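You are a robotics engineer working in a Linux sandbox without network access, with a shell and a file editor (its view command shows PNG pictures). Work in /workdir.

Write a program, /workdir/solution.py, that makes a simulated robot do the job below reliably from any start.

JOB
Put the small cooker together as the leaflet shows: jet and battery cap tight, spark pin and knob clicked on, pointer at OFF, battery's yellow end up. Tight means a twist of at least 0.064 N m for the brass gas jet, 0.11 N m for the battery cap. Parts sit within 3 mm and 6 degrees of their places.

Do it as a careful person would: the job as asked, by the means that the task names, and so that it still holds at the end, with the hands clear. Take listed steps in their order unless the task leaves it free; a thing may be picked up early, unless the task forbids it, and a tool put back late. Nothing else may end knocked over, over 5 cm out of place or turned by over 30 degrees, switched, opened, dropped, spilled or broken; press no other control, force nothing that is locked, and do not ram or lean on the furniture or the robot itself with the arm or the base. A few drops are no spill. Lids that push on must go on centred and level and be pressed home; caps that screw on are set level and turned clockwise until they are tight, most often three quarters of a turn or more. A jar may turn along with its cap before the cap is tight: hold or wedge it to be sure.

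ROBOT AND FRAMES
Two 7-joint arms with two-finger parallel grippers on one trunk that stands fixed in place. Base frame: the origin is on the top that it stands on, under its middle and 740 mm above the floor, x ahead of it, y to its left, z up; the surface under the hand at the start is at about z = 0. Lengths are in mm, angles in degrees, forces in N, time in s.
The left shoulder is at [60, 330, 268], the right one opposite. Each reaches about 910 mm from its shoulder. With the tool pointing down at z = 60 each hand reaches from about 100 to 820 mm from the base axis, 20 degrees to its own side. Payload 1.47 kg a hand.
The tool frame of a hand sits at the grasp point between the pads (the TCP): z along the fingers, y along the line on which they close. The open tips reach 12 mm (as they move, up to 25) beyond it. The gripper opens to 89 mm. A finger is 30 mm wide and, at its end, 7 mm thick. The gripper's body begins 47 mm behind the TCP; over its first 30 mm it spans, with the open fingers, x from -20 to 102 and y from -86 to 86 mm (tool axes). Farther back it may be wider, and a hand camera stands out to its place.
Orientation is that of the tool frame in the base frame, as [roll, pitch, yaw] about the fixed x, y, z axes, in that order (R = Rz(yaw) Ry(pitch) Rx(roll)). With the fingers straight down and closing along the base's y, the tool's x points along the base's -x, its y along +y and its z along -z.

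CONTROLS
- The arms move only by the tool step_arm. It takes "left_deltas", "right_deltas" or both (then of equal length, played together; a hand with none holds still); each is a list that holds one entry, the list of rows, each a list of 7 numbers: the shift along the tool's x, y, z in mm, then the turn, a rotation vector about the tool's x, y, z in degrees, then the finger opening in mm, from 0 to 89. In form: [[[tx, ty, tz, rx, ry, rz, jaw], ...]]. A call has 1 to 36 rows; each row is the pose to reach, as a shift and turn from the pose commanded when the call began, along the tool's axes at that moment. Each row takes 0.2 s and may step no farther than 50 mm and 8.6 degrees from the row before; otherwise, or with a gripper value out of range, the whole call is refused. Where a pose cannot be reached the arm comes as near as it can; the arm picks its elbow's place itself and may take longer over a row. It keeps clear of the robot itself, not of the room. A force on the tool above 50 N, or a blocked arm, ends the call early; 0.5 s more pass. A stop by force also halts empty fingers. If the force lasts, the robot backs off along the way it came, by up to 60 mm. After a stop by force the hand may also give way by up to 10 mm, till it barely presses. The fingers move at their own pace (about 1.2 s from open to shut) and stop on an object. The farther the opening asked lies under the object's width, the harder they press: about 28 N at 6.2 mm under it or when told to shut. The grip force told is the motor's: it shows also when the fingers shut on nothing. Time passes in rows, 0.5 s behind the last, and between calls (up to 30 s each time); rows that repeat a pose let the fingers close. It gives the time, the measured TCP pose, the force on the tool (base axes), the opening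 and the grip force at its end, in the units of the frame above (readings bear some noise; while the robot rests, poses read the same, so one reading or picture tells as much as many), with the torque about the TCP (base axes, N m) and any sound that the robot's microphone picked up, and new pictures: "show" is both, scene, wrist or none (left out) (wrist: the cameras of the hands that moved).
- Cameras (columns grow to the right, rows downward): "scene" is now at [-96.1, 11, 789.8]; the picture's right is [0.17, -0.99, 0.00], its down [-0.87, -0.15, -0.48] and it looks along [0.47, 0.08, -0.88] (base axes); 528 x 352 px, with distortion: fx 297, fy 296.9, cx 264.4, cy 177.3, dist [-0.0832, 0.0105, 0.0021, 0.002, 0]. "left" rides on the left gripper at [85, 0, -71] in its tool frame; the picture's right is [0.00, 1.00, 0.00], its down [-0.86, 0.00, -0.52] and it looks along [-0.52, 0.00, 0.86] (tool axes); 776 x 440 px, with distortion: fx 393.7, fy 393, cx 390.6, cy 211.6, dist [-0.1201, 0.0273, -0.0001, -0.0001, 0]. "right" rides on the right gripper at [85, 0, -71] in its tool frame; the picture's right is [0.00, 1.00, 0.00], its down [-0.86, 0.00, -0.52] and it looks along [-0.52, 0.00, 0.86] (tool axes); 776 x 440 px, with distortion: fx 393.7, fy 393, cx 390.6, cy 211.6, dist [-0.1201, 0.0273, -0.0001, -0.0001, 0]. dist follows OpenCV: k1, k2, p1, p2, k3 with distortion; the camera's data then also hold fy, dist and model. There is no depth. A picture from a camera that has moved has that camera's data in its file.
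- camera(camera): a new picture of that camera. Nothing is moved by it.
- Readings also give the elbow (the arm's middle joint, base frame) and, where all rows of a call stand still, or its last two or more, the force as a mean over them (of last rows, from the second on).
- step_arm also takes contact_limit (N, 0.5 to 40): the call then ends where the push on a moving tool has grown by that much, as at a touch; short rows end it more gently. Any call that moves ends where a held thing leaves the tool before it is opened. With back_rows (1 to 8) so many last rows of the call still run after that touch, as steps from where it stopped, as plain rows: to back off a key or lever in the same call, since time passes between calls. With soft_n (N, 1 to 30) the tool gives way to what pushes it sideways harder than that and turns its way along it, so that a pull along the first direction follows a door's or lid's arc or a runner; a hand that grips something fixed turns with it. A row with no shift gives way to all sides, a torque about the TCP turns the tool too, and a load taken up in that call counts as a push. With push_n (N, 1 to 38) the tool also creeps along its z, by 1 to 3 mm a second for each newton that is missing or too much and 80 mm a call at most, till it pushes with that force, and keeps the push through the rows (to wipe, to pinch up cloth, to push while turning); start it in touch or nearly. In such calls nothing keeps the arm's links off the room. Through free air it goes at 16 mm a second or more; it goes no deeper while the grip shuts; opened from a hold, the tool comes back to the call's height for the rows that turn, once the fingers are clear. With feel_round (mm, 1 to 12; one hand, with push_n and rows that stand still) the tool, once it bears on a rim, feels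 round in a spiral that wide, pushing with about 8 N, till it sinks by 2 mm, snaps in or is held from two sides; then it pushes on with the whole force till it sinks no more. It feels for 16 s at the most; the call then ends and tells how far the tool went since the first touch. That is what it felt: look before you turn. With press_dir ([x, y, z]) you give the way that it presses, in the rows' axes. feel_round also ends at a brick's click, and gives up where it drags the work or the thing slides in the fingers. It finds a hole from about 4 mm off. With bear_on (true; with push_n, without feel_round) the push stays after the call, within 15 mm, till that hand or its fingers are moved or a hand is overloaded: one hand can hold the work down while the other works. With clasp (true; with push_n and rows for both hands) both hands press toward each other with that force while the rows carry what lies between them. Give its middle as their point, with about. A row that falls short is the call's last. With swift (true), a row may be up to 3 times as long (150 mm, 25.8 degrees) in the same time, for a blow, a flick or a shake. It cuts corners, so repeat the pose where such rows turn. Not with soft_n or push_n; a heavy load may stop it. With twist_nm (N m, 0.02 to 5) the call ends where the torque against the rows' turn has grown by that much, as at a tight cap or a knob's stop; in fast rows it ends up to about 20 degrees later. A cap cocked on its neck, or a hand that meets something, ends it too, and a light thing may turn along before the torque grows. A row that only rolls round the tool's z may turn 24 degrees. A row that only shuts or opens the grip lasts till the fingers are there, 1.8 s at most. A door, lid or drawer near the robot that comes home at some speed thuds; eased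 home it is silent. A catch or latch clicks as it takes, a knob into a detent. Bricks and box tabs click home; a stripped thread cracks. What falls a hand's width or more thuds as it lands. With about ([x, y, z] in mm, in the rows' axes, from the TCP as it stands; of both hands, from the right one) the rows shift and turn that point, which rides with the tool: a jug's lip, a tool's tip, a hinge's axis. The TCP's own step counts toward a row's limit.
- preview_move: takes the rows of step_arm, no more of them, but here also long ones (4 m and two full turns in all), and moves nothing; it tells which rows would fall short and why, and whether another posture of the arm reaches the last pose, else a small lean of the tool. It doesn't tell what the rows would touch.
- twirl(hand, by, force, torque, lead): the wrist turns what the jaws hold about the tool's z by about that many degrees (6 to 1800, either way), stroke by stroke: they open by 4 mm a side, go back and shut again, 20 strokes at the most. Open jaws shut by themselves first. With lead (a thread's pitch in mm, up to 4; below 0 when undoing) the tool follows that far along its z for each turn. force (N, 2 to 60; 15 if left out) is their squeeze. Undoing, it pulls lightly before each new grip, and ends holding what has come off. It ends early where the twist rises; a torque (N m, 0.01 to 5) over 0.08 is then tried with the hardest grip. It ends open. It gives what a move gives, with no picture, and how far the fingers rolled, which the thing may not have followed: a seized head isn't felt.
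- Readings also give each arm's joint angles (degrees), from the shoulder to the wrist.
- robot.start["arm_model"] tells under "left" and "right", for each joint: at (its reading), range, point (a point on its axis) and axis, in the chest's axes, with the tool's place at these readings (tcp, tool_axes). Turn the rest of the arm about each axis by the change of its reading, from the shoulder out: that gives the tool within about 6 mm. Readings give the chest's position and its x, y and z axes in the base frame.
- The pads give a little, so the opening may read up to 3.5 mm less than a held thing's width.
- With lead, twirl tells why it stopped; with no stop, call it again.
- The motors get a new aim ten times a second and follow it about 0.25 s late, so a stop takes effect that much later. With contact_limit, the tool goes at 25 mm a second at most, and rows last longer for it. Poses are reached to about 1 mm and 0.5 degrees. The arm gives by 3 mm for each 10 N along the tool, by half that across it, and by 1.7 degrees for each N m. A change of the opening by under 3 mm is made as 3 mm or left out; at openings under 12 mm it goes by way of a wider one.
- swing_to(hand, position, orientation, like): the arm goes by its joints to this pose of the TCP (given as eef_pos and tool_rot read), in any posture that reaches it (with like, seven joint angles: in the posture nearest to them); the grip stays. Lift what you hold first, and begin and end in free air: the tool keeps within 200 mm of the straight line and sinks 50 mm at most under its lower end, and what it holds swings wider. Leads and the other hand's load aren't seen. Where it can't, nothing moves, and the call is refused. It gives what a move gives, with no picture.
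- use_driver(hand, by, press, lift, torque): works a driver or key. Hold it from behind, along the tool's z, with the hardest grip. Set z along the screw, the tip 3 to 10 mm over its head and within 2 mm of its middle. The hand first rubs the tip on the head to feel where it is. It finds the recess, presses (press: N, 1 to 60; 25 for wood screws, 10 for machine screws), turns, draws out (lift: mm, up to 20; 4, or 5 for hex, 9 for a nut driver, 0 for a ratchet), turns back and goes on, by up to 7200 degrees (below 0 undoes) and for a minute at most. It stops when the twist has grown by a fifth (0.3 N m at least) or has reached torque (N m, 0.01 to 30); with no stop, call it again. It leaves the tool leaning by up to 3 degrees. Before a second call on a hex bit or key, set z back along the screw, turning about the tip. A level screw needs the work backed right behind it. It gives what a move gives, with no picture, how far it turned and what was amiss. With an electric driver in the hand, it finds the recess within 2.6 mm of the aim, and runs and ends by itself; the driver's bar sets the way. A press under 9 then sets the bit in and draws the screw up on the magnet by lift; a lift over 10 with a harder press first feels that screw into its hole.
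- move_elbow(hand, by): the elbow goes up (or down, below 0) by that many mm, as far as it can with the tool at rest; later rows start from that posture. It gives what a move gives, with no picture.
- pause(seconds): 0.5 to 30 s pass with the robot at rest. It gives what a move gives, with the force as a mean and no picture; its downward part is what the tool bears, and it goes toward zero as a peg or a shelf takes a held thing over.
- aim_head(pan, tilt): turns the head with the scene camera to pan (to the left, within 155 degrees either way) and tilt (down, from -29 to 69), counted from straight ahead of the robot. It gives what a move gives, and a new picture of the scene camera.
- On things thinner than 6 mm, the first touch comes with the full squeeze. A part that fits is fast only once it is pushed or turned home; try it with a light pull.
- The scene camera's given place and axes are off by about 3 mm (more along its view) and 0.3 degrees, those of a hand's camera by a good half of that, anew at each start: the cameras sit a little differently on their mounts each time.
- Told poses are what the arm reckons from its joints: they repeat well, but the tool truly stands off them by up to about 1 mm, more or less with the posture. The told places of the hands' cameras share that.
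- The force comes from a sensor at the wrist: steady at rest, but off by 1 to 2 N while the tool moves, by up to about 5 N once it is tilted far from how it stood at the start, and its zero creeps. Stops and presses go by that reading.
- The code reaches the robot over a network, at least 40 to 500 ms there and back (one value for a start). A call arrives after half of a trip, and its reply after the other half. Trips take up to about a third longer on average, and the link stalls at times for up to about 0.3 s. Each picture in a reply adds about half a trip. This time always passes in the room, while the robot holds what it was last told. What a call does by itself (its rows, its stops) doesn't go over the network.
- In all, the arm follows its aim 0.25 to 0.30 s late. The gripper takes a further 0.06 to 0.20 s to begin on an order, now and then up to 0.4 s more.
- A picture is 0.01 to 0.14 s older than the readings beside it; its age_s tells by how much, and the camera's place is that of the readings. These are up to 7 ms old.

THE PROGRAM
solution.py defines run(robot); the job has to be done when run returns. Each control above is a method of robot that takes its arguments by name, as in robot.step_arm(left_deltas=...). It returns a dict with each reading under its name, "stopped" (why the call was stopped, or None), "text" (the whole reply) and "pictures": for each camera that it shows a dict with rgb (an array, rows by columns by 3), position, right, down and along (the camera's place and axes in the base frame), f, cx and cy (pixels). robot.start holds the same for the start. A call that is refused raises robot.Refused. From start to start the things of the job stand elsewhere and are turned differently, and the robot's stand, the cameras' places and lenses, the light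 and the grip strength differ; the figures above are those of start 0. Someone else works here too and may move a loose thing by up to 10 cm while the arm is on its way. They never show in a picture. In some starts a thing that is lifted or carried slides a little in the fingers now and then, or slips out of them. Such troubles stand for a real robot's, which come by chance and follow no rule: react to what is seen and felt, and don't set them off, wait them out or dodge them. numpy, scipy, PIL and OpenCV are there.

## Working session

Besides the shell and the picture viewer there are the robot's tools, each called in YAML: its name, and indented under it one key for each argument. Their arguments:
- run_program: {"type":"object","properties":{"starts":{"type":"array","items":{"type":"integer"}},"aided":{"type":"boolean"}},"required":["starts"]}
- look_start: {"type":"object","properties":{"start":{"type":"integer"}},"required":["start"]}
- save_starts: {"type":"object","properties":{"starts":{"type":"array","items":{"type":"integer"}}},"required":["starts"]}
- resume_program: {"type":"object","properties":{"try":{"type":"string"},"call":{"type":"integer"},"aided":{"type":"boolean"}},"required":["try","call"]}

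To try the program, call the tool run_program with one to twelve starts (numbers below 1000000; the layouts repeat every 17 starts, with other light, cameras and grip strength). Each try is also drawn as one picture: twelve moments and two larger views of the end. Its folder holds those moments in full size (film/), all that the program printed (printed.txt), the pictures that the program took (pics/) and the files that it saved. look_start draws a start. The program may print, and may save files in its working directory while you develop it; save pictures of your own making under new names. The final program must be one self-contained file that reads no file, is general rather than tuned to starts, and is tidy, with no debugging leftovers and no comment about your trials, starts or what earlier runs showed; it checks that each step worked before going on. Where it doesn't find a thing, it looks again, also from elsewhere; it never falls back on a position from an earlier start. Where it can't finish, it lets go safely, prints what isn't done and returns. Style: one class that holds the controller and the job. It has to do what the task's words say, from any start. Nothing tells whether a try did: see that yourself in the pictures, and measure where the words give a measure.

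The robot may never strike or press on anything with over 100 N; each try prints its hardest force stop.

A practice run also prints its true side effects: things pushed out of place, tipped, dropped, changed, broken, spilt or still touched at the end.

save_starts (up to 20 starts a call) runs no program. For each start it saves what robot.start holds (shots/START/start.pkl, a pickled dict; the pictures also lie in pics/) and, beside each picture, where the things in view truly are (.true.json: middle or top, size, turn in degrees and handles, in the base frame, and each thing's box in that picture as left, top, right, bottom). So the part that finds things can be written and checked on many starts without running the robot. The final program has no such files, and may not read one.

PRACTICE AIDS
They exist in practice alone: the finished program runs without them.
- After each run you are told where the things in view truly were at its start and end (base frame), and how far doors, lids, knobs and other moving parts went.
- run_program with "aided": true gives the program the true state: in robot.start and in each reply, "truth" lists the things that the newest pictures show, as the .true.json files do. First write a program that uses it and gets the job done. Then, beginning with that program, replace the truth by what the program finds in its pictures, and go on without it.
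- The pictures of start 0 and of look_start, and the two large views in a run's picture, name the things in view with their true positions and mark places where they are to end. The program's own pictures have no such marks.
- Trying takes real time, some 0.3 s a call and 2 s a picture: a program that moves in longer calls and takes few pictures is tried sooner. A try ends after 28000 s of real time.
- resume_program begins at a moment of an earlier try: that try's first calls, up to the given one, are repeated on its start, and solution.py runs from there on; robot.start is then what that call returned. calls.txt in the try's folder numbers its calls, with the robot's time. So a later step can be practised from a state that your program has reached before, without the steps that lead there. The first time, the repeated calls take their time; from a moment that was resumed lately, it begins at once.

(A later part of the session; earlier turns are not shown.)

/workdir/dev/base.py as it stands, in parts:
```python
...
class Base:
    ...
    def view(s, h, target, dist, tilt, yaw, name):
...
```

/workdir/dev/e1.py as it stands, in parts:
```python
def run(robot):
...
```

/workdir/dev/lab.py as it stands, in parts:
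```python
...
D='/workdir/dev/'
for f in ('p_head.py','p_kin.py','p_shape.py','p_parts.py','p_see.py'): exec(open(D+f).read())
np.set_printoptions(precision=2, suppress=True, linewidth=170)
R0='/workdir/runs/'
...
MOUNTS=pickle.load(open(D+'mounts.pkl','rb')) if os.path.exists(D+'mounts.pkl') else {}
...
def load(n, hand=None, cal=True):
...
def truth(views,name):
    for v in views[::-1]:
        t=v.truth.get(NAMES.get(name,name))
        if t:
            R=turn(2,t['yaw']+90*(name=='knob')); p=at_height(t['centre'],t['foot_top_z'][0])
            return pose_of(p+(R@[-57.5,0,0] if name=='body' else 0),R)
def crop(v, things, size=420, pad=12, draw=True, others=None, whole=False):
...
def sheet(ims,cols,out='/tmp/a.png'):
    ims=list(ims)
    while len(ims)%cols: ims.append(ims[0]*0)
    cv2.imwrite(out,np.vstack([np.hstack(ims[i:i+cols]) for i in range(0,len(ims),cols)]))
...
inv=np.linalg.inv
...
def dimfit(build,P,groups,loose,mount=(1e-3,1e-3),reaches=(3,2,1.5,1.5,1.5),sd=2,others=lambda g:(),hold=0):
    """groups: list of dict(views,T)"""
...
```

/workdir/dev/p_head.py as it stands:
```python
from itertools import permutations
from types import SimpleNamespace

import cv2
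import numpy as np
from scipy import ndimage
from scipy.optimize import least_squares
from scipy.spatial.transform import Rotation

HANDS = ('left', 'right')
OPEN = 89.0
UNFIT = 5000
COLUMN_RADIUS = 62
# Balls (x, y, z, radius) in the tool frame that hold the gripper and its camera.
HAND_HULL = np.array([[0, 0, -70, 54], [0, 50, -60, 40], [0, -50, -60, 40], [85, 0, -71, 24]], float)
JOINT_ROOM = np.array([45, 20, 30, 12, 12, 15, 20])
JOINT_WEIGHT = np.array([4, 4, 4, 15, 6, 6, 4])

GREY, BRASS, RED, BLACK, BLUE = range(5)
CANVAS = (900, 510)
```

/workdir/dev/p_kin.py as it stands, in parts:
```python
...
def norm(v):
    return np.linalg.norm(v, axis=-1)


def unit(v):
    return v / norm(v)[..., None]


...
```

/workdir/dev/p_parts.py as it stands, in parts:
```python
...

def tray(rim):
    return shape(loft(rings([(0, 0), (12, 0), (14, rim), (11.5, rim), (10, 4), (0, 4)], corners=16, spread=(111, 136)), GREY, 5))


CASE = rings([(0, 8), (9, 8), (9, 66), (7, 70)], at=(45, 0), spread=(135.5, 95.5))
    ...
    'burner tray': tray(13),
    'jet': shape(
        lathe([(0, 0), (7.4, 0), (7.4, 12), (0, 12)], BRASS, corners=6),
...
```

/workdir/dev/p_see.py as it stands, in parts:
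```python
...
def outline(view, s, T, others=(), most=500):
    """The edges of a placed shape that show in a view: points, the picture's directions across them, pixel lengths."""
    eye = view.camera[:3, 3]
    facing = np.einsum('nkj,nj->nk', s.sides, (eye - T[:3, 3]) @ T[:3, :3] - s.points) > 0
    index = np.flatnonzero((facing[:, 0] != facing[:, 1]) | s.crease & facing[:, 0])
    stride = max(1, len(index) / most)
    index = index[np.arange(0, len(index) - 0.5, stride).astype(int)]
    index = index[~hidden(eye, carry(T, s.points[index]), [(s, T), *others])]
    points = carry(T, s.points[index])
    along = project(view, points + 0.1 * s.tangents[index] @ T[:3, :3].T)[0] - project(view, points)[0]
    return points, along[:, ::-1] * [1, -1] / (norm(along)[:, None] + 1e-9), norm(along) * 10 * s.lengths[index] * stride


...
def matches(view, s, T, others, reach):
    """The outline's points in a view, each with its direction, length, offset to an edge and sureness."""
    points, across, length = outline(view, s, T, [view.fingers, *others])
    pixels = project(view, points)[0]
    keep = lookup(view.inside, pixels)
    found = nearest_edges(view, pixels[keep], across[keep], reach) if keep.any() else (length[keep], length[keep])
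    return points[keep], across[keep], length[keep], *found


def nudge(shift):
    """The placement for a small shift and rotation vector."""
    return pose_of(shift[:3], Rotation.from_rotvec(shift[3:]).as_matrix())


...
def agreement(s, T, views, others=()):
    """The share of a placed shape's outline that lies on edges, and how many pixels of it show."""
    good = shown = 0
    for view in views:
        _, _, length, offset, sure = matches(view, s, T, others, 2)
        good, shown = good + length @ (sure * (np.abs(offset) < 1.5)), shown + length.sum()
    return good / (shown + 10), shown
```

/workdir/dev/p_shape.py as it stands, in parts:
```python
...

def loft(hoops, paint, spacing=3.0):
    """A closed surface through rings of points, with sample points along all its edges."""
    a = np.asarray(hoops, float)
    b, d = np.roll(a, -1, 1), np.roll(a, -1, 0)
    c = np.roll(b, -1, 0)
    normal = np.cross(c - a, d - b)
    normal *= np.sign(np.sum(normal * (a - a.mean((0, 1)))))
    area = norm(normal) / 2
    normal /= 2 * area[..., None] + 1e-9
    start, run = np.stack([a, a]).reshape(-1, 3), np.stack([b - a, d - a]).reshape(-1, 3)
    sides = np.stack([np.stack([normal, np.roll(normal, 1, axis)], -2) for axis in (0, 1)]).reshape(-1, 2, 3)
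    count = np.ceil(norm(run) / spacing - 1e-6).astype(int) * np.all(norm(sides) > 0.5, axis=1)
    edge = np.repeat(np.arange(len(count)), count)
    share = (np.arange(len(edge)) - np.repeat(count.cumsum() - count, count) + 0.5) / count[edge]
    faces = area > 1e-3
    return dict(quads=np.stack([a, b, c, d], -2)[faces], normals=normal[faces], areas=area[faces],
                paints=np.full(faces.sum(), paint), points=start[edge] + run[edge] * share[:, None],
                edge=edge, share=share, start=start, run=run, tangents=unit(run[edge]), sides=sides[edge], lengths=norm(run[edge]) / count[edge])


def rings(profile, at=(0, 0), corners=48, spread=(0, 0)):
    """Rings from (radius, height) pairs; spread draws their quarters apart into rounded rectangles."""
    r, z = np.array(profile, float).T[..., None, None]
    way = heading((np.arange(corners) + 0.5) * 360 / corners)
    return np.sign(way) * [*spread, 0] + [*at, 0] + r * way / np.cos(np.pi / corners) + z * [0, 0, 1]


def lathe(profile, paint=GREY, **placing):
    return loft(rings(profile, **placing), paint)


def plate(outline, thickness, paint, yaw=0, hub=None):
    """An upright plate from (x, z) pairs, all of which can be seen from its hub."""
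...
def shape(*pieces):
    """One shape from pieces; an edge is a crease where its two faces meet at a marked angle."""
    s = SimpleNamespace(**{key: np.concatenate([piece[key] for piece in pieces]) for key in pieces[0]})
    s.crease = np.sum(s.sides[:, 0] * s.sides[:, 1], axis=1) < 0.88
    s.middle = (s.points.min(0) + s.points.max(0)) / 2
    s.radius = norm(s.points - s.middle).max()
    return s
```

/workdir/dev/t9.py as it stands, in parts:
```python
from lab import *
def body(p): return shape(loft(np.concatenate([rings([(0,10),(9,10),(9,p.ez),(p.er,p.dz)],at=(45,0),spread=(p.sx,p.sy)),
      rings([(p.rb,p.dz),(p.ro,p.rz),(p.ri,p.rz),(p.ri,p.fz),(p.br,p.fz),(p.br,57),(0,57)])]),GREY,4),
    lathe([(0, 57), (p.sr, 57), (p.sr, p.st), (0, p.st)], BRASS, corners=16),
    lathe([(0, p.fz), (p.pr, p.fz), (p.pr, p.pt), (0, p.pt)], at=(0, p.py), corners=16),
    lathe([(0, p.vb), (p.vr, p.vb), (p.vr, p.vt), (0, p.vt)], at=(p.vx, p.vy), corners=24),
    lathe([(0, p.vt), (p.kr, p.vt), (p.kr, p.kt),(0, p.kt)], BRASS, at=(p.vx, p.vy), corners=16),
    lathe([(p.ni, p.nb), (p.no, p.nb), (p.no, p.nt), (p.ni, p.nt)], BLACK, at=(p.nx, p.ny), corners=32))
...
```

View /tmp/a.png

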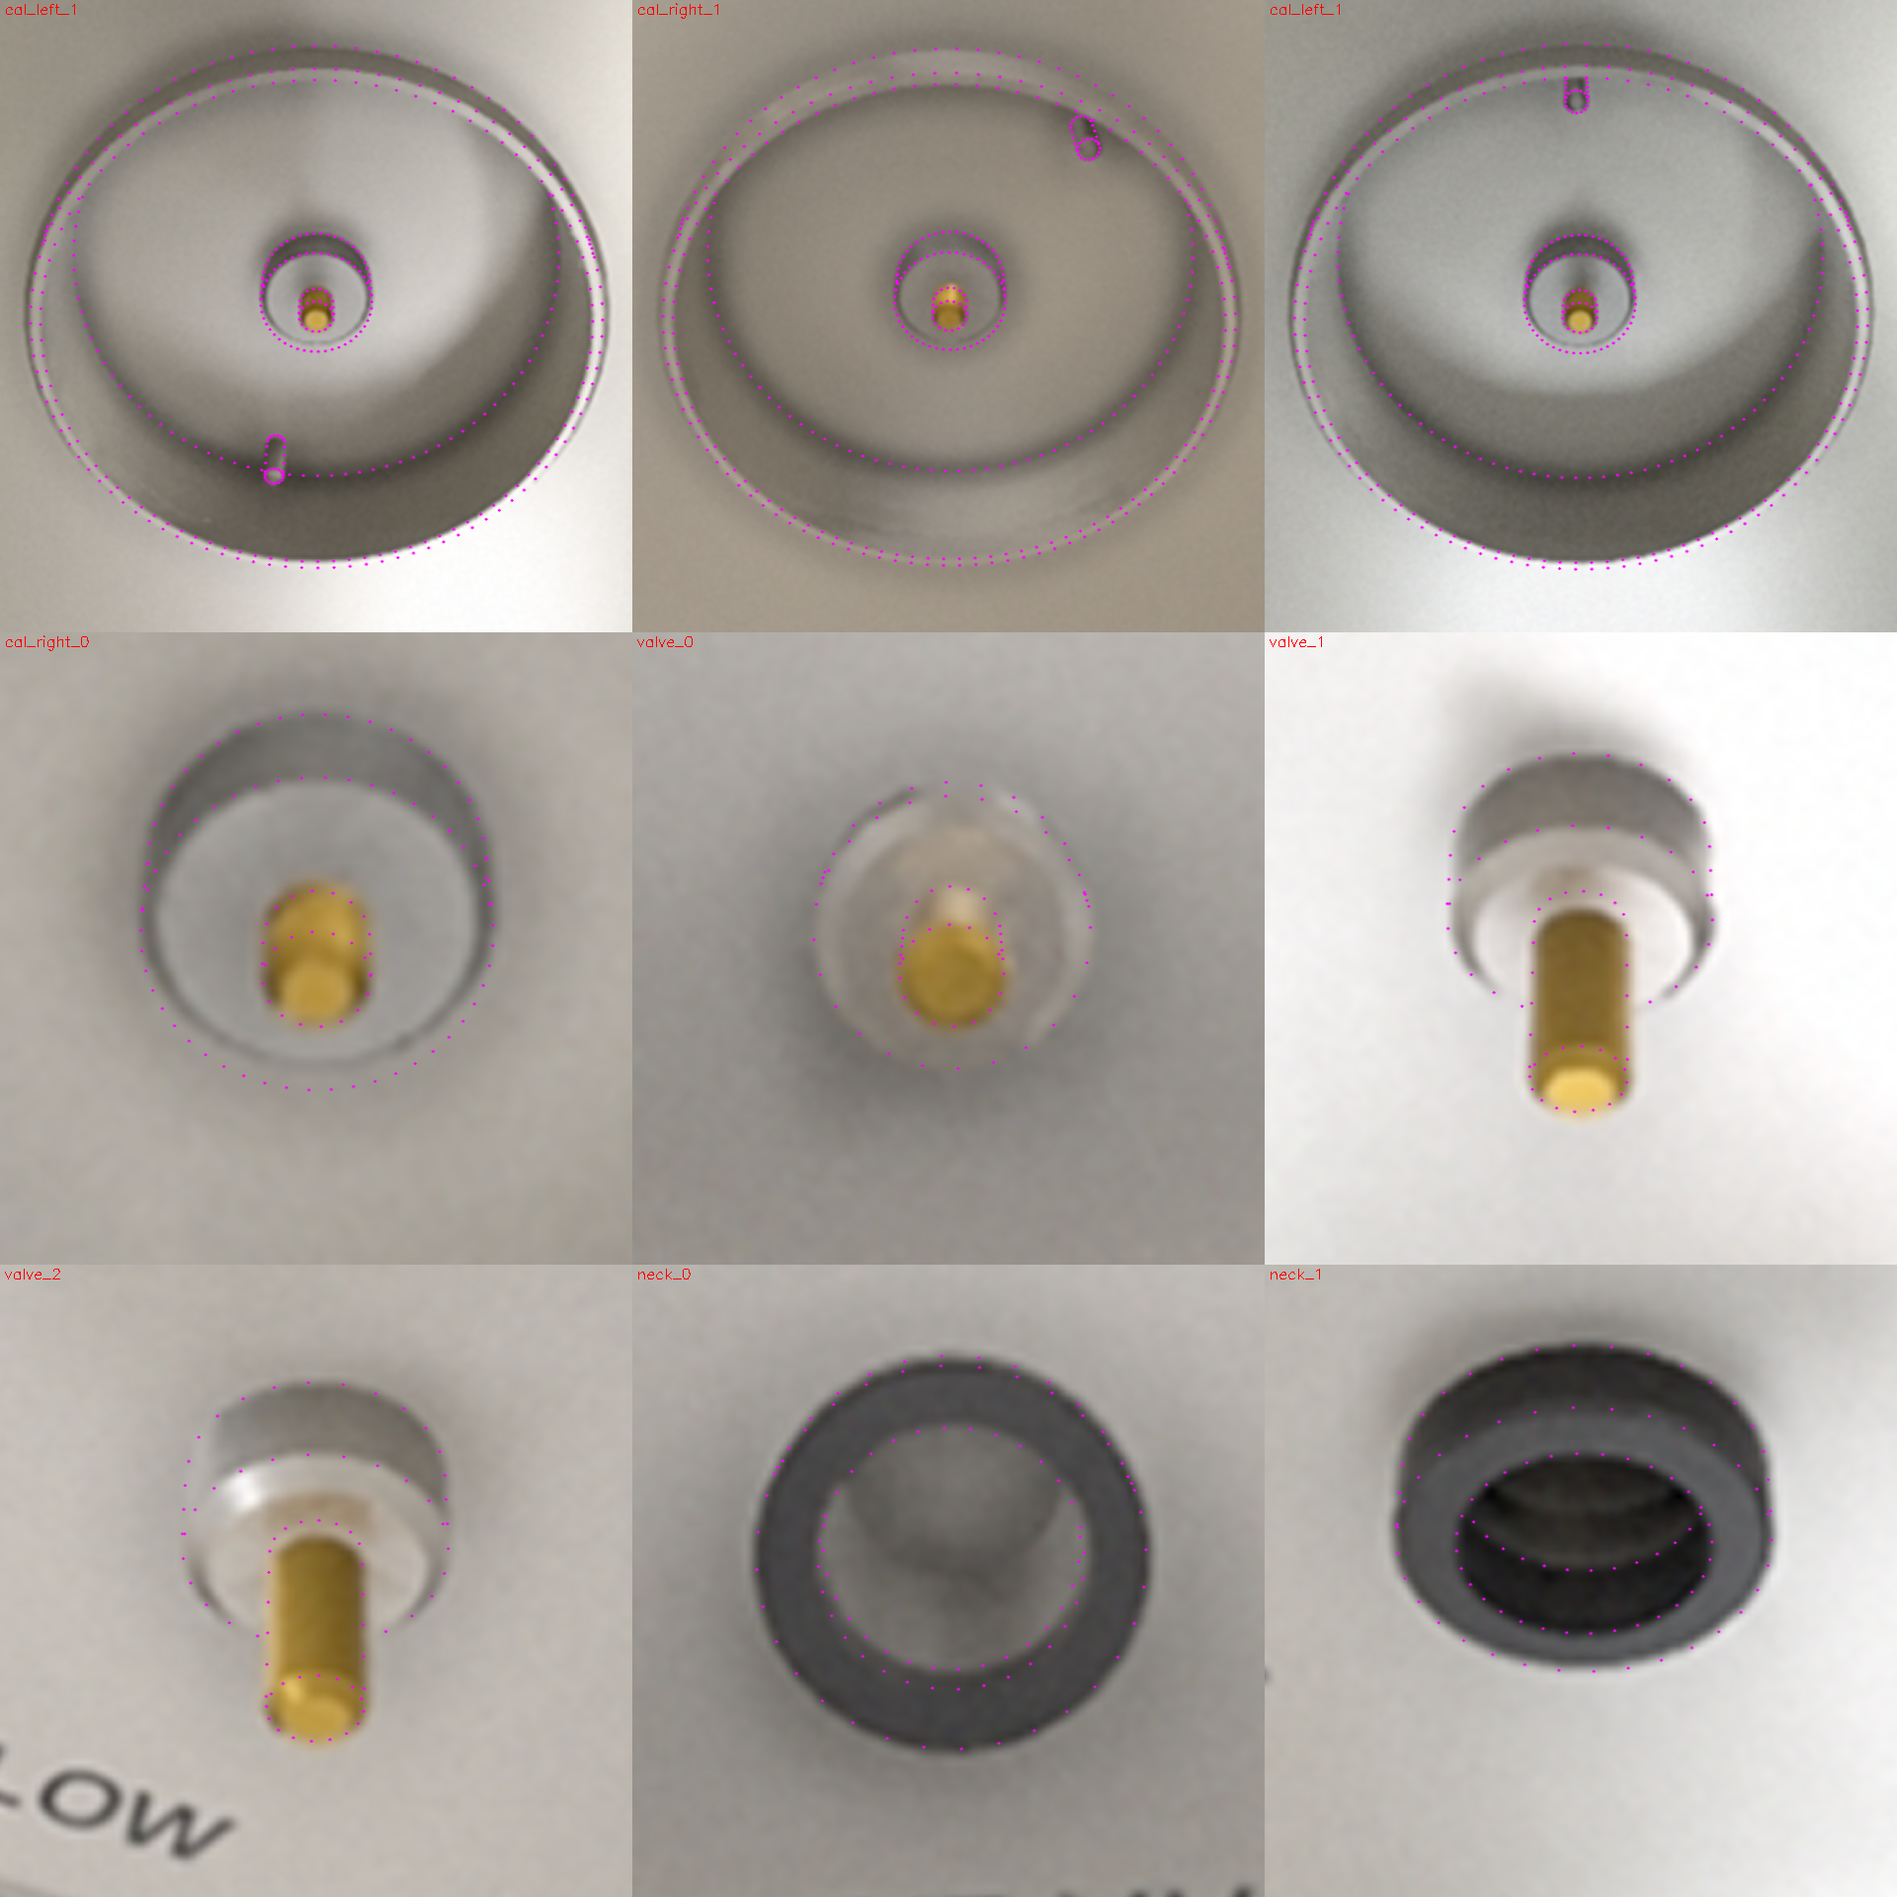

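```bash
cd /workdir/dev && python - <<'E'
s=open('t9.py').read()
a=s.index('def body'); b=s.index('G=[]')
s=s[:a]+'''def body(p): return shape(loft(np.concatenate([rings([(0,10),(9,10),(9,p.ez),(p.er,70)],at=(45,0),spread=(p.sx,p.sy)),
      rings([(p.rb,70),(p.ro,76),(p.ri,76),(p.ri,50),(10,50),(10,p.bc),(p.br,57),(0,57)])]),GREY,4),
    lathe([(0, 57), (3, 57), (3, p.st-1), (2,p.st), (0, p.st)], BRASS, corners=16),
    lathe([(0, 50), (1.8, 50), (1.8, p.pt), (0, p.pt)], at=(0, p.py), corners=16),
    lathe([(0, 70), (8, 70), (8, p.vc), (p.vr,p.vt), (0, p.vt)], at=(140, -52), corners=24),
    lathe([(0, p.vt), (2.8, p.vt), (2.8, p.kt-.8),(2,p.kt),(0, p.kt)], BRASS, at=(140,-52), corners=16),
    lathe([(7.6, 70), (11.1, 70), (11.1, 76), (7.6, 76)], BLACK, at=(140,55), corners=32))
P=dict(ez=64.5,er=6.6,sx=135.8,sy=95.8,rb=48,ro=46.4,ri=44.75,bc=56,br=9,st=64,pt=61,py=37.1,vc=76.5,vr=6.5,vt=78,kt=90)
'''+s[b:]
s+='''
for g in G: MOUNTS[int(g['tag'][0].split('start')[1]),g['tag'][1]]=inv(g['views'][0].tool)@g['cams'][0]@nudge(g['x'][6:12])
pickle.dump(MOUNTS,open('mounts.pkl','wb'))
'''
open('t9.py','w').write(s)
E
python t9.py
cat > t10.py <<'E'
from lab import *
def tr(p): return shape(loft(rings([(p.a,0),(p.a,p.h),(p.b,p.h),(p.b,4)],corners=16,spread=(p.s,p.s+25)),GREY,5))
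full={'jet':'brassgasjet','spark pin':'sparkpin','drip ring':'dripring','collar':'knobcollar','knob':'flameknob','battery':'ignitionbattery','battery cap':'batterycap','burner cup':'burnercup','flame ring':'brassflamering','crown':'burnercrown','pot stand':'roundpotstand'}
for nm,keys in (('fittings tray',['jet','drip ring','collar','battery','battery cap']),('burner tray',['crown','pot stand','burner cup'])):
    G=[]
    for st in (6,11,13):
        vs=[load(f[:-4]) for k in keys for f in glob.glob(R0+'025_start%d/%s_?.pkl'%(st,full[k]))]
        if vs: G.append(dict(views=vs,T=truth(vs,nm)))
    P,s=dimfit(tr,dict(a=14,b=12.8,h=14,s=111),G,[2,2,.1,.05,.05,1],reaches=(6,4,3,2,1.5,1.5,1.5,1.5),hold=2)
    print([round(agreement(s,g['T'],g['views'])[0],2) for g in G])
E
python t10.py
```

```text
ez=64.27(0.06) er=5.87(0.02) sx=135.29(0.03) sy=95.42(0.02) rb=47.86(0.01) ro=46.42(0.01) ri=44.82(0.01) bc=59.05(0.05) br=8.91(0.01) st=64.61(0.05) pt=61.10(0.11) py=37.25(0.04) vc=77.00(0.04) vr=6.39(0.03) vt=78.55(0.04) kt=90.32(0.04)
[ 0.84 -1.23  0.03 -0.28  0.02  0.01] [1.45 1.4  2.85 0.13 0.11 0.06]
[-0.15 -0.1   0.13]
a=14.59(0.08) b=14.59(0.08) h=13.66(0.03) s=109.97(0.08)
[np.float64(0.81), np.float64(0.78), np.float64(0.83)]
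a=15.16(0.15) b=15.17(0.15) h=13.74(0.06) s=109.56(0.16)
[np.float64(0.68), np.float64(0.82)]
```

```bash
cd /workdir/dev && python - <<'E'
s=open('p_shape.py').read()
s=s.replace("def loft(hoops, paint, spacing=3.0):\n    \"\"\"A closed surface through rings of points, with sample points along all its edges.\"\"\"","def loft(hoops, paint, spacing=3.0, trust=1.0):\n    \"\"\"A closed surface through rings of points, with sample points along its edges and the trust that they earn.\"\"\"")
s=s.replace("""                edge=edge, share=share, start=start, run=run, tangents=unit(run[edge]), sides=sides[edge], lengths=norm(run[edge]) / count[edge])""","""                tangents=unit(run[edge]), sides=sides[edge], lengths=norm(run[edge]) / count[edge],
                trust=np.full(len(edge), trust))""")
open('p_shape.py','w').write(s)
s=open('p_see.py').read()
s=s.replace("norm(along) * 10 * s.lengths[index] * stride","norm(along) * 10 * s.lengths[index] * stride, s.trust[index]")
s=s.replace("points, across, length = outline(view, s, T, [view.fingers, *others])","points, across, length, trust = outline(view, s, T, [view.fingers, *others])")
s=s.replace("return points[keep], across[keep], length[keep], *found","return points[keep], across[keep], (length * trust)[keep], *found")
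open('p_see.py','w').write(s)
s=open('t9.py').read()
a=s.index('def body'); b=s.index('    lathe([(0, 57)')
s=s[:a]+'''def body(p): return shape(loft(np.concatenate([rings([(9,10),(9,64.5),(6.6,70)],at=(45,0),spread=(135.6,95.6)),rings([(48,70),(48,10)])]),GREY,8,0.01),
    lathe([(p.rb,45),(p.rb,70),(p.ro,76),(p.ri,76),(p.ri,p.fz),(10,p.fz),(10,p.bc),(p.br,p.bt),(0,p.bt),(0,45)]),
'''+s[b:]
s=s.replace("ez=64.5,er=6.6,sx=135.8,sy=95.8,rb=48,","rb=48,fz=50,bt=57,")
open('t9.py','w').write(s)
E
python t9.py
```

```text
rb=47.79(0.01) fz=49.79(0.03) bt=55.97(0.04) ro=46.41(0.01) ri=44.79(0.01) bc=58.85(0.05) br=8.87(0.01) st=64.47(0.05) pt=60.93(0.11) py=37.28(0.04) vc=76.52(0.04) vr=6.37(0.03) vt=78.08(0.04) kt=89.88(0.04)
[ 0.8  -0.52  0.09 -0.08  0.03  0.02] [1.37 1.3  2.86 0.14 0.09 0.05]
[-0.22 -0.22  0.02]
```

View /tmp/a.png

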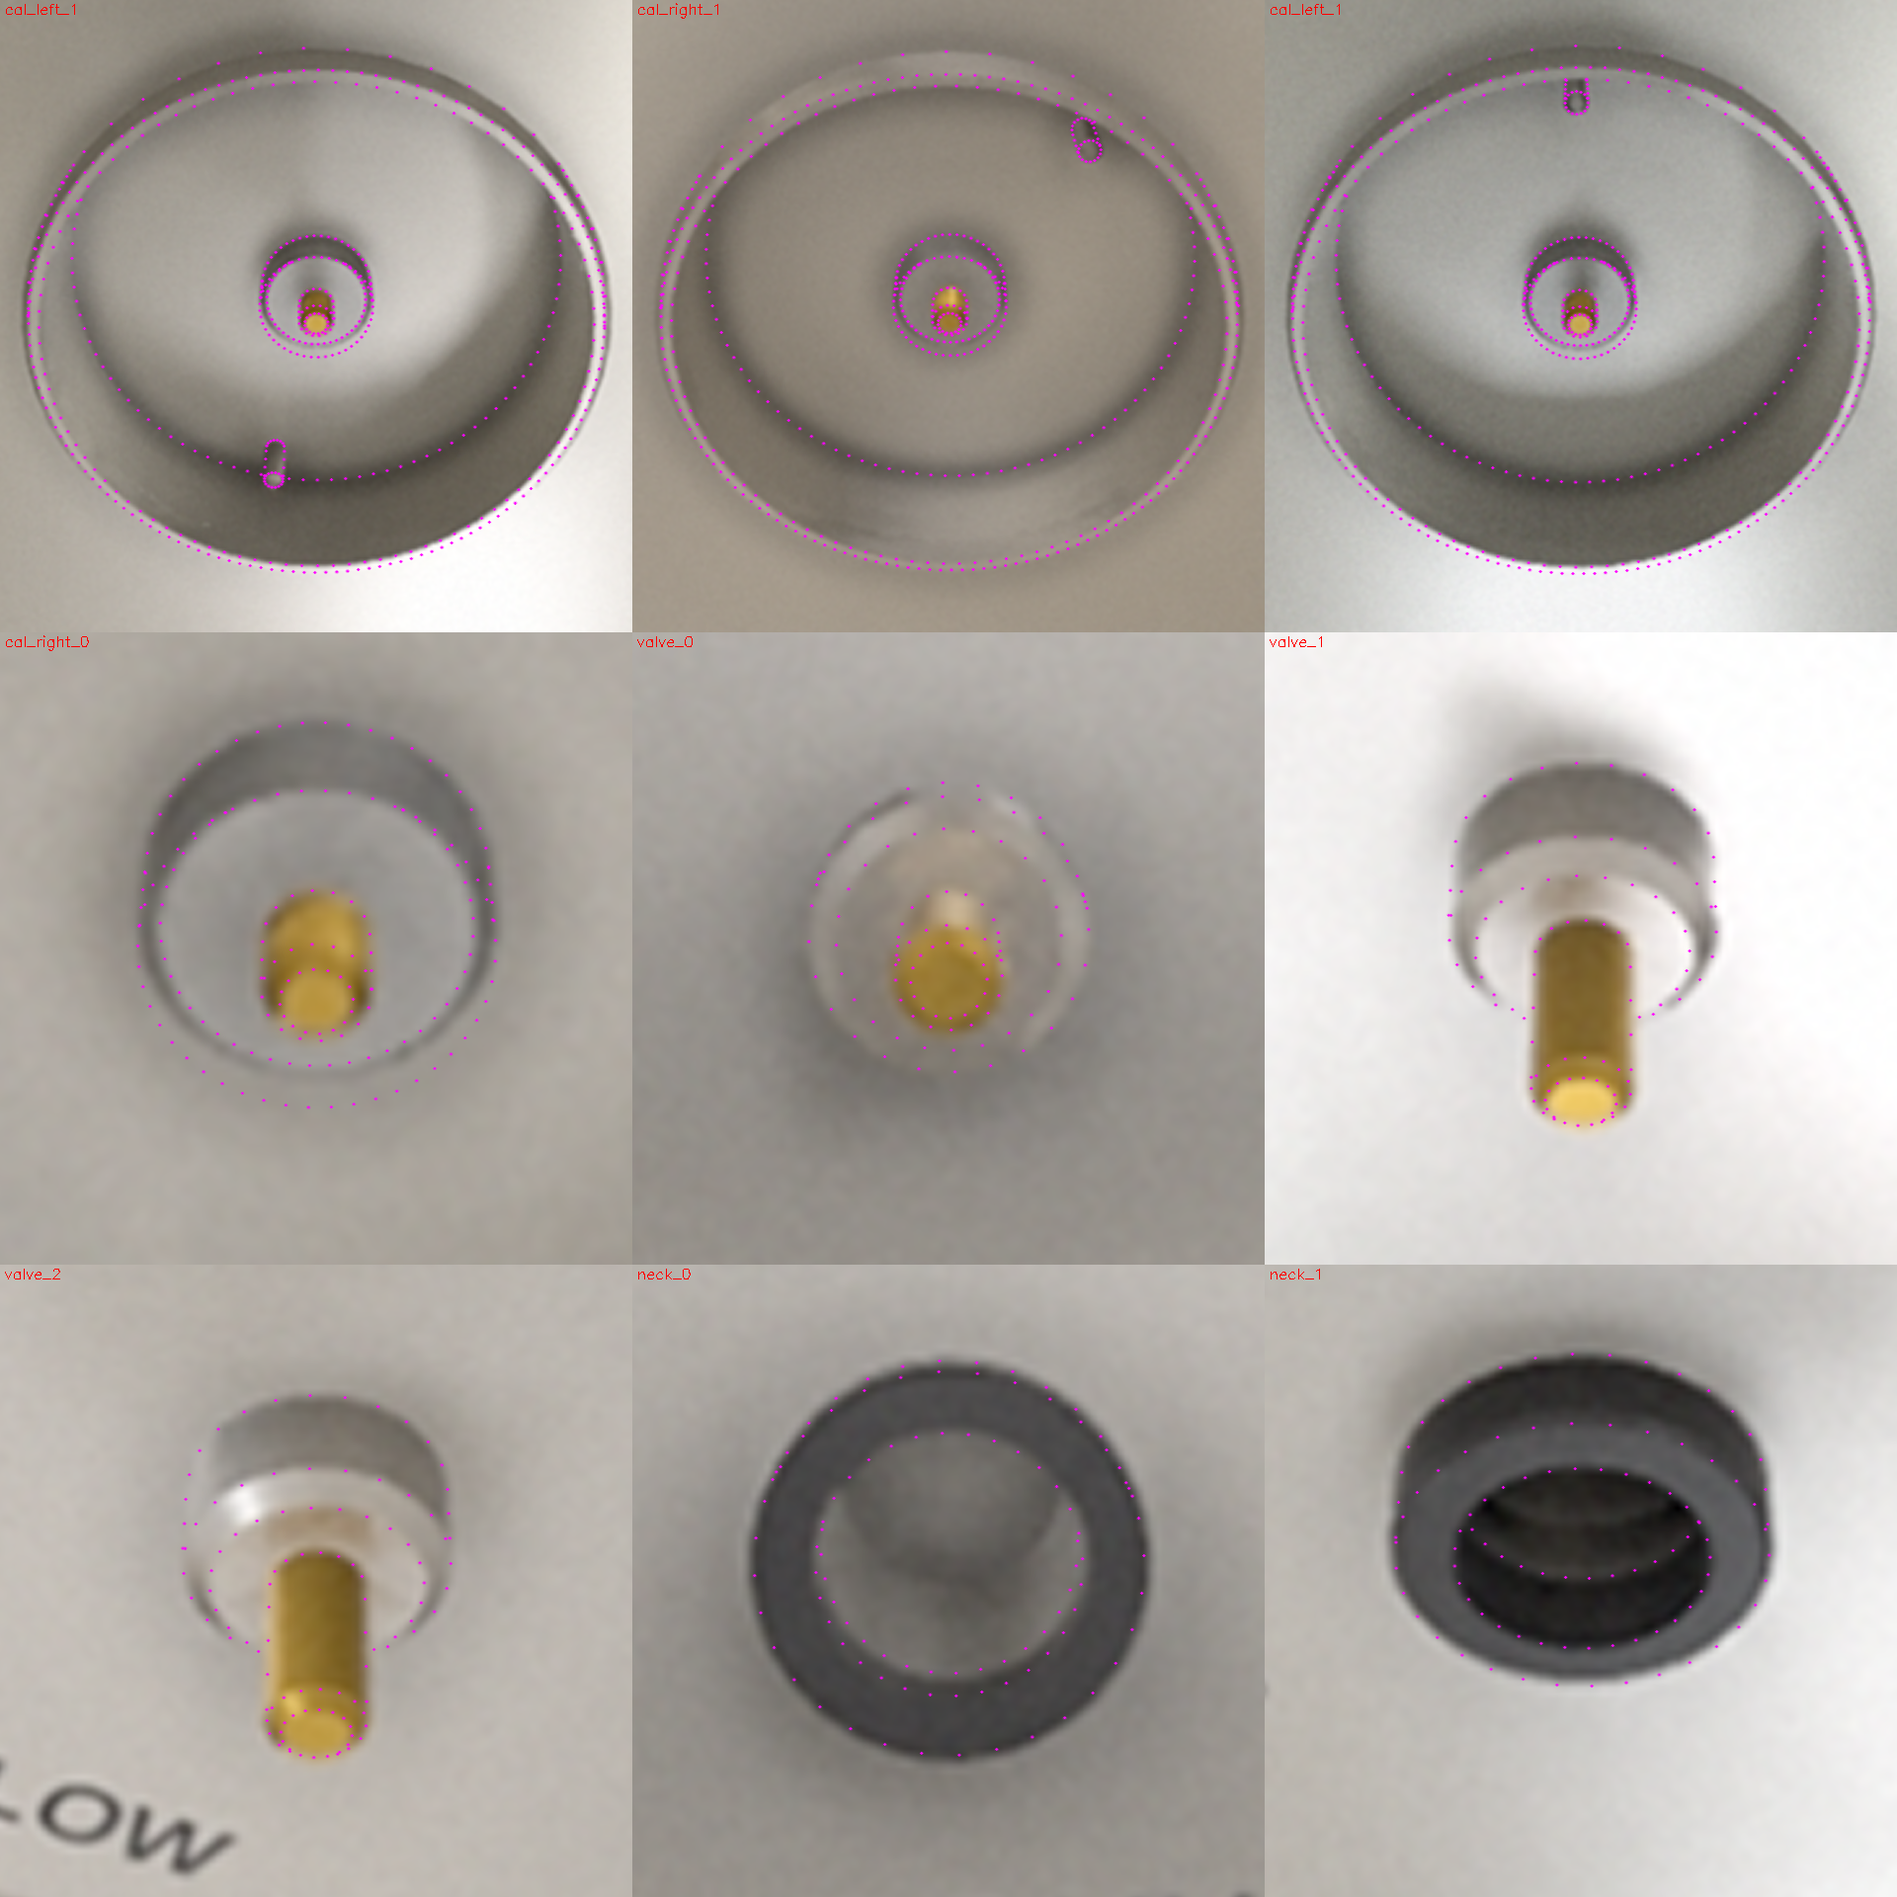

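```bash
cd /workdir/dev && python - <<'E'
s=open('p_parts.py').read()
a=s.index('def tray'); b=s.index("    'jet': shape(")
s=s[:a]+'''CASE = rings([(9, 10), (9, 64.5), (6.6, 70)], at=(45, 0), spread=(135.6, 95.6))
TRAY = shape(loft(rings([(15, 0), (15, 13.7), (14, 13.7), (14, 4)], corners=16, spread=(109.7, 134.7)), GREY, 4))
POST, VALVE, NECK = (0, 37.2), (140, -52), (140, 55)
PRONG = [(72.2, 10), (82.5, 10), (82.5, 50), (34.4, 50), (34.4, 42), (72.2, 34)]

SHAPES = {
    'body': shape(
        loft(np.concatenate([CASE, rings([(47.8, 70), (47.8, 10)])]), GREY, 6, 0.03),
        lathe([(47.8, 45), (47.8, 70), (46.4, 76), (44.8, 76), (44.8, 49.9), (10.1, 49.9), (9, 56.2), (0, 56.2), (0, 45)]),
        lathe([(0, 56.2), (3, 56.2), (3, 63.5), (2, 64.5), (0, 64.5)], BRASS, corners=16),
        lathe([(0, 50), (1.8, 50), (1.8, 61), (0, 61)], at=POST, corners=16),
        lathe([(0, 70), (8, 70), (8, 76.5), (6.4, 78), (0, 78)], at=VALVE, corners=24),
        lathe([(0, 78), (2.8, 78), (2.8, 89.2), (2, 90), (0, 90)], BRASS, at=VALVE, corners=16),
        lathe([(7.6, 70), (11.1, 70), (11.1, 76), (7.6, 76)], BLACK, at=NECK, corners=32)),
    'tray': TRAY,
    'other tray': TRAY,
'''+s[b:]
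open('p_parts.py','w').write(s)
E
cat >> lab.py <<'E'
FULL={'jet':'brassgasjet','spark pin':'sparkpin','drip ring':'dripring','collar':'knobcollar','knob':'flameknob','battery':'ignitionbattery','battery cap':'batterycap','burner cup':'burnercup','flame ring':'brassflamering','crown':'burnercrown','pot stand':'roundpotstand'}
E
cat > t11.py <<'E'
from lab import *
a=lambda *n:['023_start0/'+k for k in n]; b=lambda *n:['004_start0/'+k for k in n]
J={
'jet':(a('jet_0','jet_1','row_0','cap_1')+b('jet_31','jet_top','knob_31'),dict(h=7.4,hz=12,r=6.7,z=15,tr=3,tz=19),
  lambda p:[lathe([(0,0),(p.h,0),(p.h,p.hz),(0,p.hz)],BRASS,corners=6),lathe([(0,p.hz),(p.r,p.hz),(p.r,p.z),(p.tr,p.tz),(0,p.tz)],BRASS,corners=24)]),
'spark pin':(a('pin_0','pin_1','row_0','row_1','bat_1')+b('pin_50','pin_50b','drip_45','drip_top'),dict(r=6,z=31.5,tr=3,tz=36,w=0.7),
  lambda p:[lathe([(0,0),(p.r,0),(p.r,p.z),(p.tr,p.tz),(0,p.tz)],corners=24),lathe([(0,p.tz),(p.w,p.tz),(p.w,43),(0,43)],corners=16)]),
'battery':(a('bat_0','bat_1','row_1','pin_1','pin_0')+b('drip_45','drip_top'),dict(r=7,z=34,tz=49,n=2.7,hr=11.2,hz=14),
  lambda p:[lathe([(0,0),(p.r,0),(p.r,p.z),(0,p.z)],BLUE,corners=24),lathe([(0,p.z),(p.r,p.z),(p.r,p.tz),(0,p.tz)],BRASS,corners=24),lathe([(0,p.tz),(p.n,p.tz),(p.n,50),(0,50)],corners=16),lathe([(7.6,0),(p.hr,0),(p.hr,p.hz),(7.6,p.hz)],BLACK,corners=24)]),
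'battery cap':(a('cap_1','row_0','jet_0','jet_1','knob_1')+b('knob_31','knob_top'),dict(r=16.5,z=21,tr=15.5,tz=24),
  lambda p:[lathe([(0,0),(p.r,0),(p.r,p.z),(p.tr,p.tz),(0,25)],BLACK)]),
'knob':(a('knob_0','knob_1','row_0','cap_1')+b('knob_31','knob_top'),dict(r=19,z=11.5,l=18.2,w=6.1,t=25.5,a=2,b=16,pw=1.5,pt=26.5),
  lambda p:[lathe([(0,0),(p.r,0),(p.r,p.z),(0,p.z)],BLACK),plate([(-p.l,p.z),(p.l,p.z),(p.l,p.t),(-p.l,p.t)],2*p.w,BLACK),plate([(p.a,p.pt-.4),(p.b,p.pt-.4),(p.b,p.pt),(p.a,p.pt)],2*p.pw,GREY)]),
'collar':(b('valve_55','tray_top')+['017_start0/col_pre'],dict(r=26,z=7,tr=24.5,tz=8.6,i=8.7),
  lambda p:[lathe([(p.i,0),(p.r,0),(p.r,p.z),(p.tr,p.tz),(p.i,p.tz)],RED)]),
'burner cup':(a('cup_0','cup_1','row_2','fr_0')+b('cup_31','cup_top'),dict(s=17,sz=28,r=29.1,z=29,t=41,i=24.2,dz=34,b=10.9),
  lambda p:[lathe([(p.b,0),(p.s,0),(p.s,p.sz),(p.r,p.z),(p.r,p.t),(p.i,p.t),(p.i,p.dz),(p.b,p.dz)])]),
'flame ring':(a('fr_0','fr_1','crown_0','crown_1','cup_0')+b('fr_top','cup_top'),dict(s=23,sz=7,r=28.8,z=14,r2=24,z2=17,t=19,b=10.8),
  lambda p:[lathe([(p.b,0),(p.s,0),(p.s,p.sz),(p.r,p.sz),(p.r,p.z),(p.r2,p.z2),(p.b,p.t)],BRASS)]),
'crown':(a('crown_0','crown_1','fr_0','fr_1')+b('fr_top'),dict(s=10,sz=7.5,r=18.9,z=14,r2=12,z2=16),
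  lambda p:[lathe([(0,0),(p.s,0),(p.s,p.sz),(p.r,p.sz),(p.r,p.z),(p.r2,p.z2),(0,17)],BLACK)]),
'drip ring':(b('drip_45','drip_top','knob_31')+a('row_0','row_1','pin_1','bat_1','pin_0')+['016_start0/drip_pre'],dict(o=70,ob=70,o2=68.3,f=3.5,i2=50.6,i=48.8,t=12),
  lambda p:[lathe([(p.i,0),(p.ob,0),(p.o,p.t),(p.o2,p.t),(p.o2,p.f),(p.i2,p.f),(p.i2,p.t),(p.i,p.t)],corners=72)]),
'pot stand':(a('stand_0','stand_1','row_2','sv_l0','sv_l1')+b('stand_31','stand_50','stand_top'),dict(i=71.8,o=79.6,h=10,w=4.6,a=72.2,b=82.5,c=34.4,t=50,u=34,v=42),
  lambda p:[lathe([(p.i,0),(p.o,0),(p.o,p.h),(p.i,p.h)],BLACK,corners=72)]+[plate([(p.a,p.h),(p.b,p.h),(p.b,p.t),(p.c,p.t),(p.c,p.v),(p.a,p.u)],p.w,BLACK,45+90*k,(76,45)) for k in range(4)]),
}
T0={t['name']:t for c in ('scene','left','right') for t in __import__('json').load(open('../shots/0/pics/000_%s.true.json'%c))['things']}
ims=[]
for n in sys.argv[1:]:
    files,P,f=J[n]; print('==',n); G=[]
    vs=[load(k) for k in files]; G.append(dict(views=vs,T=truth([SimpleNamespace(truth=T0)],n)))
    for st in (6,11,13):
        vs=[load(k[:-4]) for k in sorted(glob.glob(R0+'025_start%d/%s_?.pkl'%(st,FULL[n])))]
        if n=='knob' and st==13: vs=vs[1:]
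        if vs: G.append(dict(views=vs,T=truth(vs,n)))
    P,s=dimfit(lambda p:shape(*f(p)),P,G,[2,2,.3,.2,.2,3 if n in('jet','knob','pot stand') else 1e-3],reaches=(6,4,3,2,2,1.5,1.5,1.5),hold=3)
    for g in G: print('   ',g['x'][:3],np.degrees(g['x'][3:6]),'%.2f'%agreement(s,g['T'],g['views'])[0])
    ims+=[crop(v,[(s,g['T'])],380,8) for g,v in [(G[0],v) for v in G[0]['views'][:3]]+[(G[-1],G[-1]['views'][0]),(G[-1],G[-1]['views'][-1])]]
sheet(ims,5)
E
python t11.py jet "spark pin" battery "battery cap" knob; cp /tmp/a.png /tmp/b.png; python t11.py collar "burner cup" "flame ring" crown "drip ring" "pot stand"
```

```text
== jet
h=7.33(0.02) hz=11.92(0.12) r=6.75(0.03) z=14.89(0.12) tr=2.98(0.04) tz=19.07(0.14)
    [ 0.13 -0.16 -0.07] [ 0.1  -0.05 -0.1 ] 0.70
    [-0.68 -0.66 -0.05] [-0.01  0.04  0.45] 0.72
    [-0.49  0.19  0.02] [ 0.01  0.03 -0.04] 0.70
    [ 0.67 -0.3   0.03] [-0.01 -0.   -0.49] 0.66
== spark pin
r=5.91(0.03) z=31.62(0.17) tr=2.97(0.06) tz=35.89(0.12) w=0.90(0.05)
    [ 0.52 -0.18  0.12] [0.1  0.13 0.  ] 0.60
    [-0.66 -0.52  0.11] [0.03 0.09 0.  ] 0.60
    [-0.03 -0.31  0.06] [ 0.03  0.04 -0.  ] 0.44
    [0.85 0.23 0.03] [ 0.01 -0.01 -0.  ] 0.61
== battery
r=6.85(0.02) z=33.48(0.08) tz=48.24(0.08) n=2.64(0.03) hr=11.22(0.03) hz=13.94(0.10)
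    [ 0.01 -0.16  0.17] [0.08 0.04 0.  ] 0.79
    [-0.03  0.11 -0.02] [ 0.03 -0.01 -0.  ] 0.75
    [ 0.92 -0.82  0.01] [ 0.03 -0.06 -0.  ] 0.79
== battery cap
r=16.72(0.03) z=18.76(0.54) tr=15.96(0.03) tz=23.24(0.10)
    [-0.5   0.44  0.4 ] [-0.07 -0.12 -0.  ] 0.82
    [-0.38 -0.37  0.05] [-0.06 -0.01 -0.  ] 0.75
    [ 0.76 -0.73  0.22] [-0.04 -0.03 -0.  ] 0.78
== knob
r=18.91(0.03) z=10.86(0.09) l=18.17(0.04) w=6.03(0.02) t=24.81(0.11) a=1.88(0.06) b=16.13(0.08) pw=1.54(0.02) pt=26.94(0.10)
    [-0.01  0.52  0.28] [ 0.1   0.01 -0.16] 0.76
    [-0.55 -0.77  0.11] [0.01 0.02 0.1 ] 0.68
    [-0.19  0.28  0.04] [ 0.02 -0.21  0.32] 0.74
    [ 0.74  0.61 -0.  ] [-0.11 -0.09 -0.02] 0.68
== collar
r=25.94(0.05) z=7.11(1.96) tr=25.97(0.03) tz=7.91(0.11) i=8.62(0.04)
    [0.03 0.28 0.03] [-0.03  0.11  0.  ] 0.72
    [-0.24 -1.16 -0.08] [-0.02 -0.01  0.  ] 0.91
    [-0.06 -0.29 -0.01] [-0.    0.02  0.  ] 0.88
    [ 0.47  0.2  -0.01] [ 0.05 -0.02  0.  ] 0.91
== burner cup
s=16.93(0.10) sz=28.00(2.00) r=29.11(0.03) z=29.20(0.20) t=40.97(0.18) i=24.18(0.03) dz=33.99(0.19) b=10.79(0.03)
    [-0.85  0.21  0.27] [ 0.03  0.04 -0.  ] 0.79
    [0.28 0.63 0.35] [ 0.05 -0.06 -0.  ] 0.86
    [0.23 0.52 0.01] [ 0.07 -0.11 -0.  ] 0.85
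== flame ring
s=21.66(0.38) sz=8.25(0.24) r=28.86(0.03) z=15.95(0.22) r2=25.96(0.05) z2=19.07(0.24) t=20.15(0.22) b=10.80(0.03)
    [-1.01 -0.51  0.62] [-0.08  1.24 -0.  ] 0.67
    [-0.3  -1.06  0.03] [ 0.04 -0.04 -0.  ] 0.61
== crown
s=10.00(2.00) sz=7.83(0.39) r=18.73(0.04) z=16.10(0.35) r2=12.00(2.00) z2=16.00(2.00)
    [-0.45 -0.17  0.39] [-0.1   0.06 -0.  ] 0.84
    [ 0.03  0.37 -0.33] [ 0. -0. -0.] 0.74
== drip ring
o=70.11(0.04) ob=69.83(0.05) o2=68.47(0.04) f=1.24(0.06) i2=50.58(0.03) i=48.77(0.03) t=11.39(0.05)
    [ 0.48 -0.21  0.32] [ 0.04 -0.03  0.  ] 0.75
    [-0.58 -0.75  0.17] [-0.12  0.13 -0.  ] 0.77
    [-0.35 -0.53  0.24] [-0.    0.06  0.  ] 0.74
    [ 0.11 -0.72  0.22] [-0.01 -0.01 -0.  ] 0.77
== pot stand
i=71.88(0.04) o=79.65(0.05) h=9.44(0.05) w=4.51(0.03) a=72.29(0.07) b=82.56(0.06) c=34.34(0.06) t=49.20(0.06) u=33.10(0.12) v=41.33(0.11)
    [-1.22 -0.14  0.62] [ 0.05  0.03 -0.34] 0.79
    [-0.18  0.25  0.35] [ 0.15  0.04 -0.24] 0.75
```

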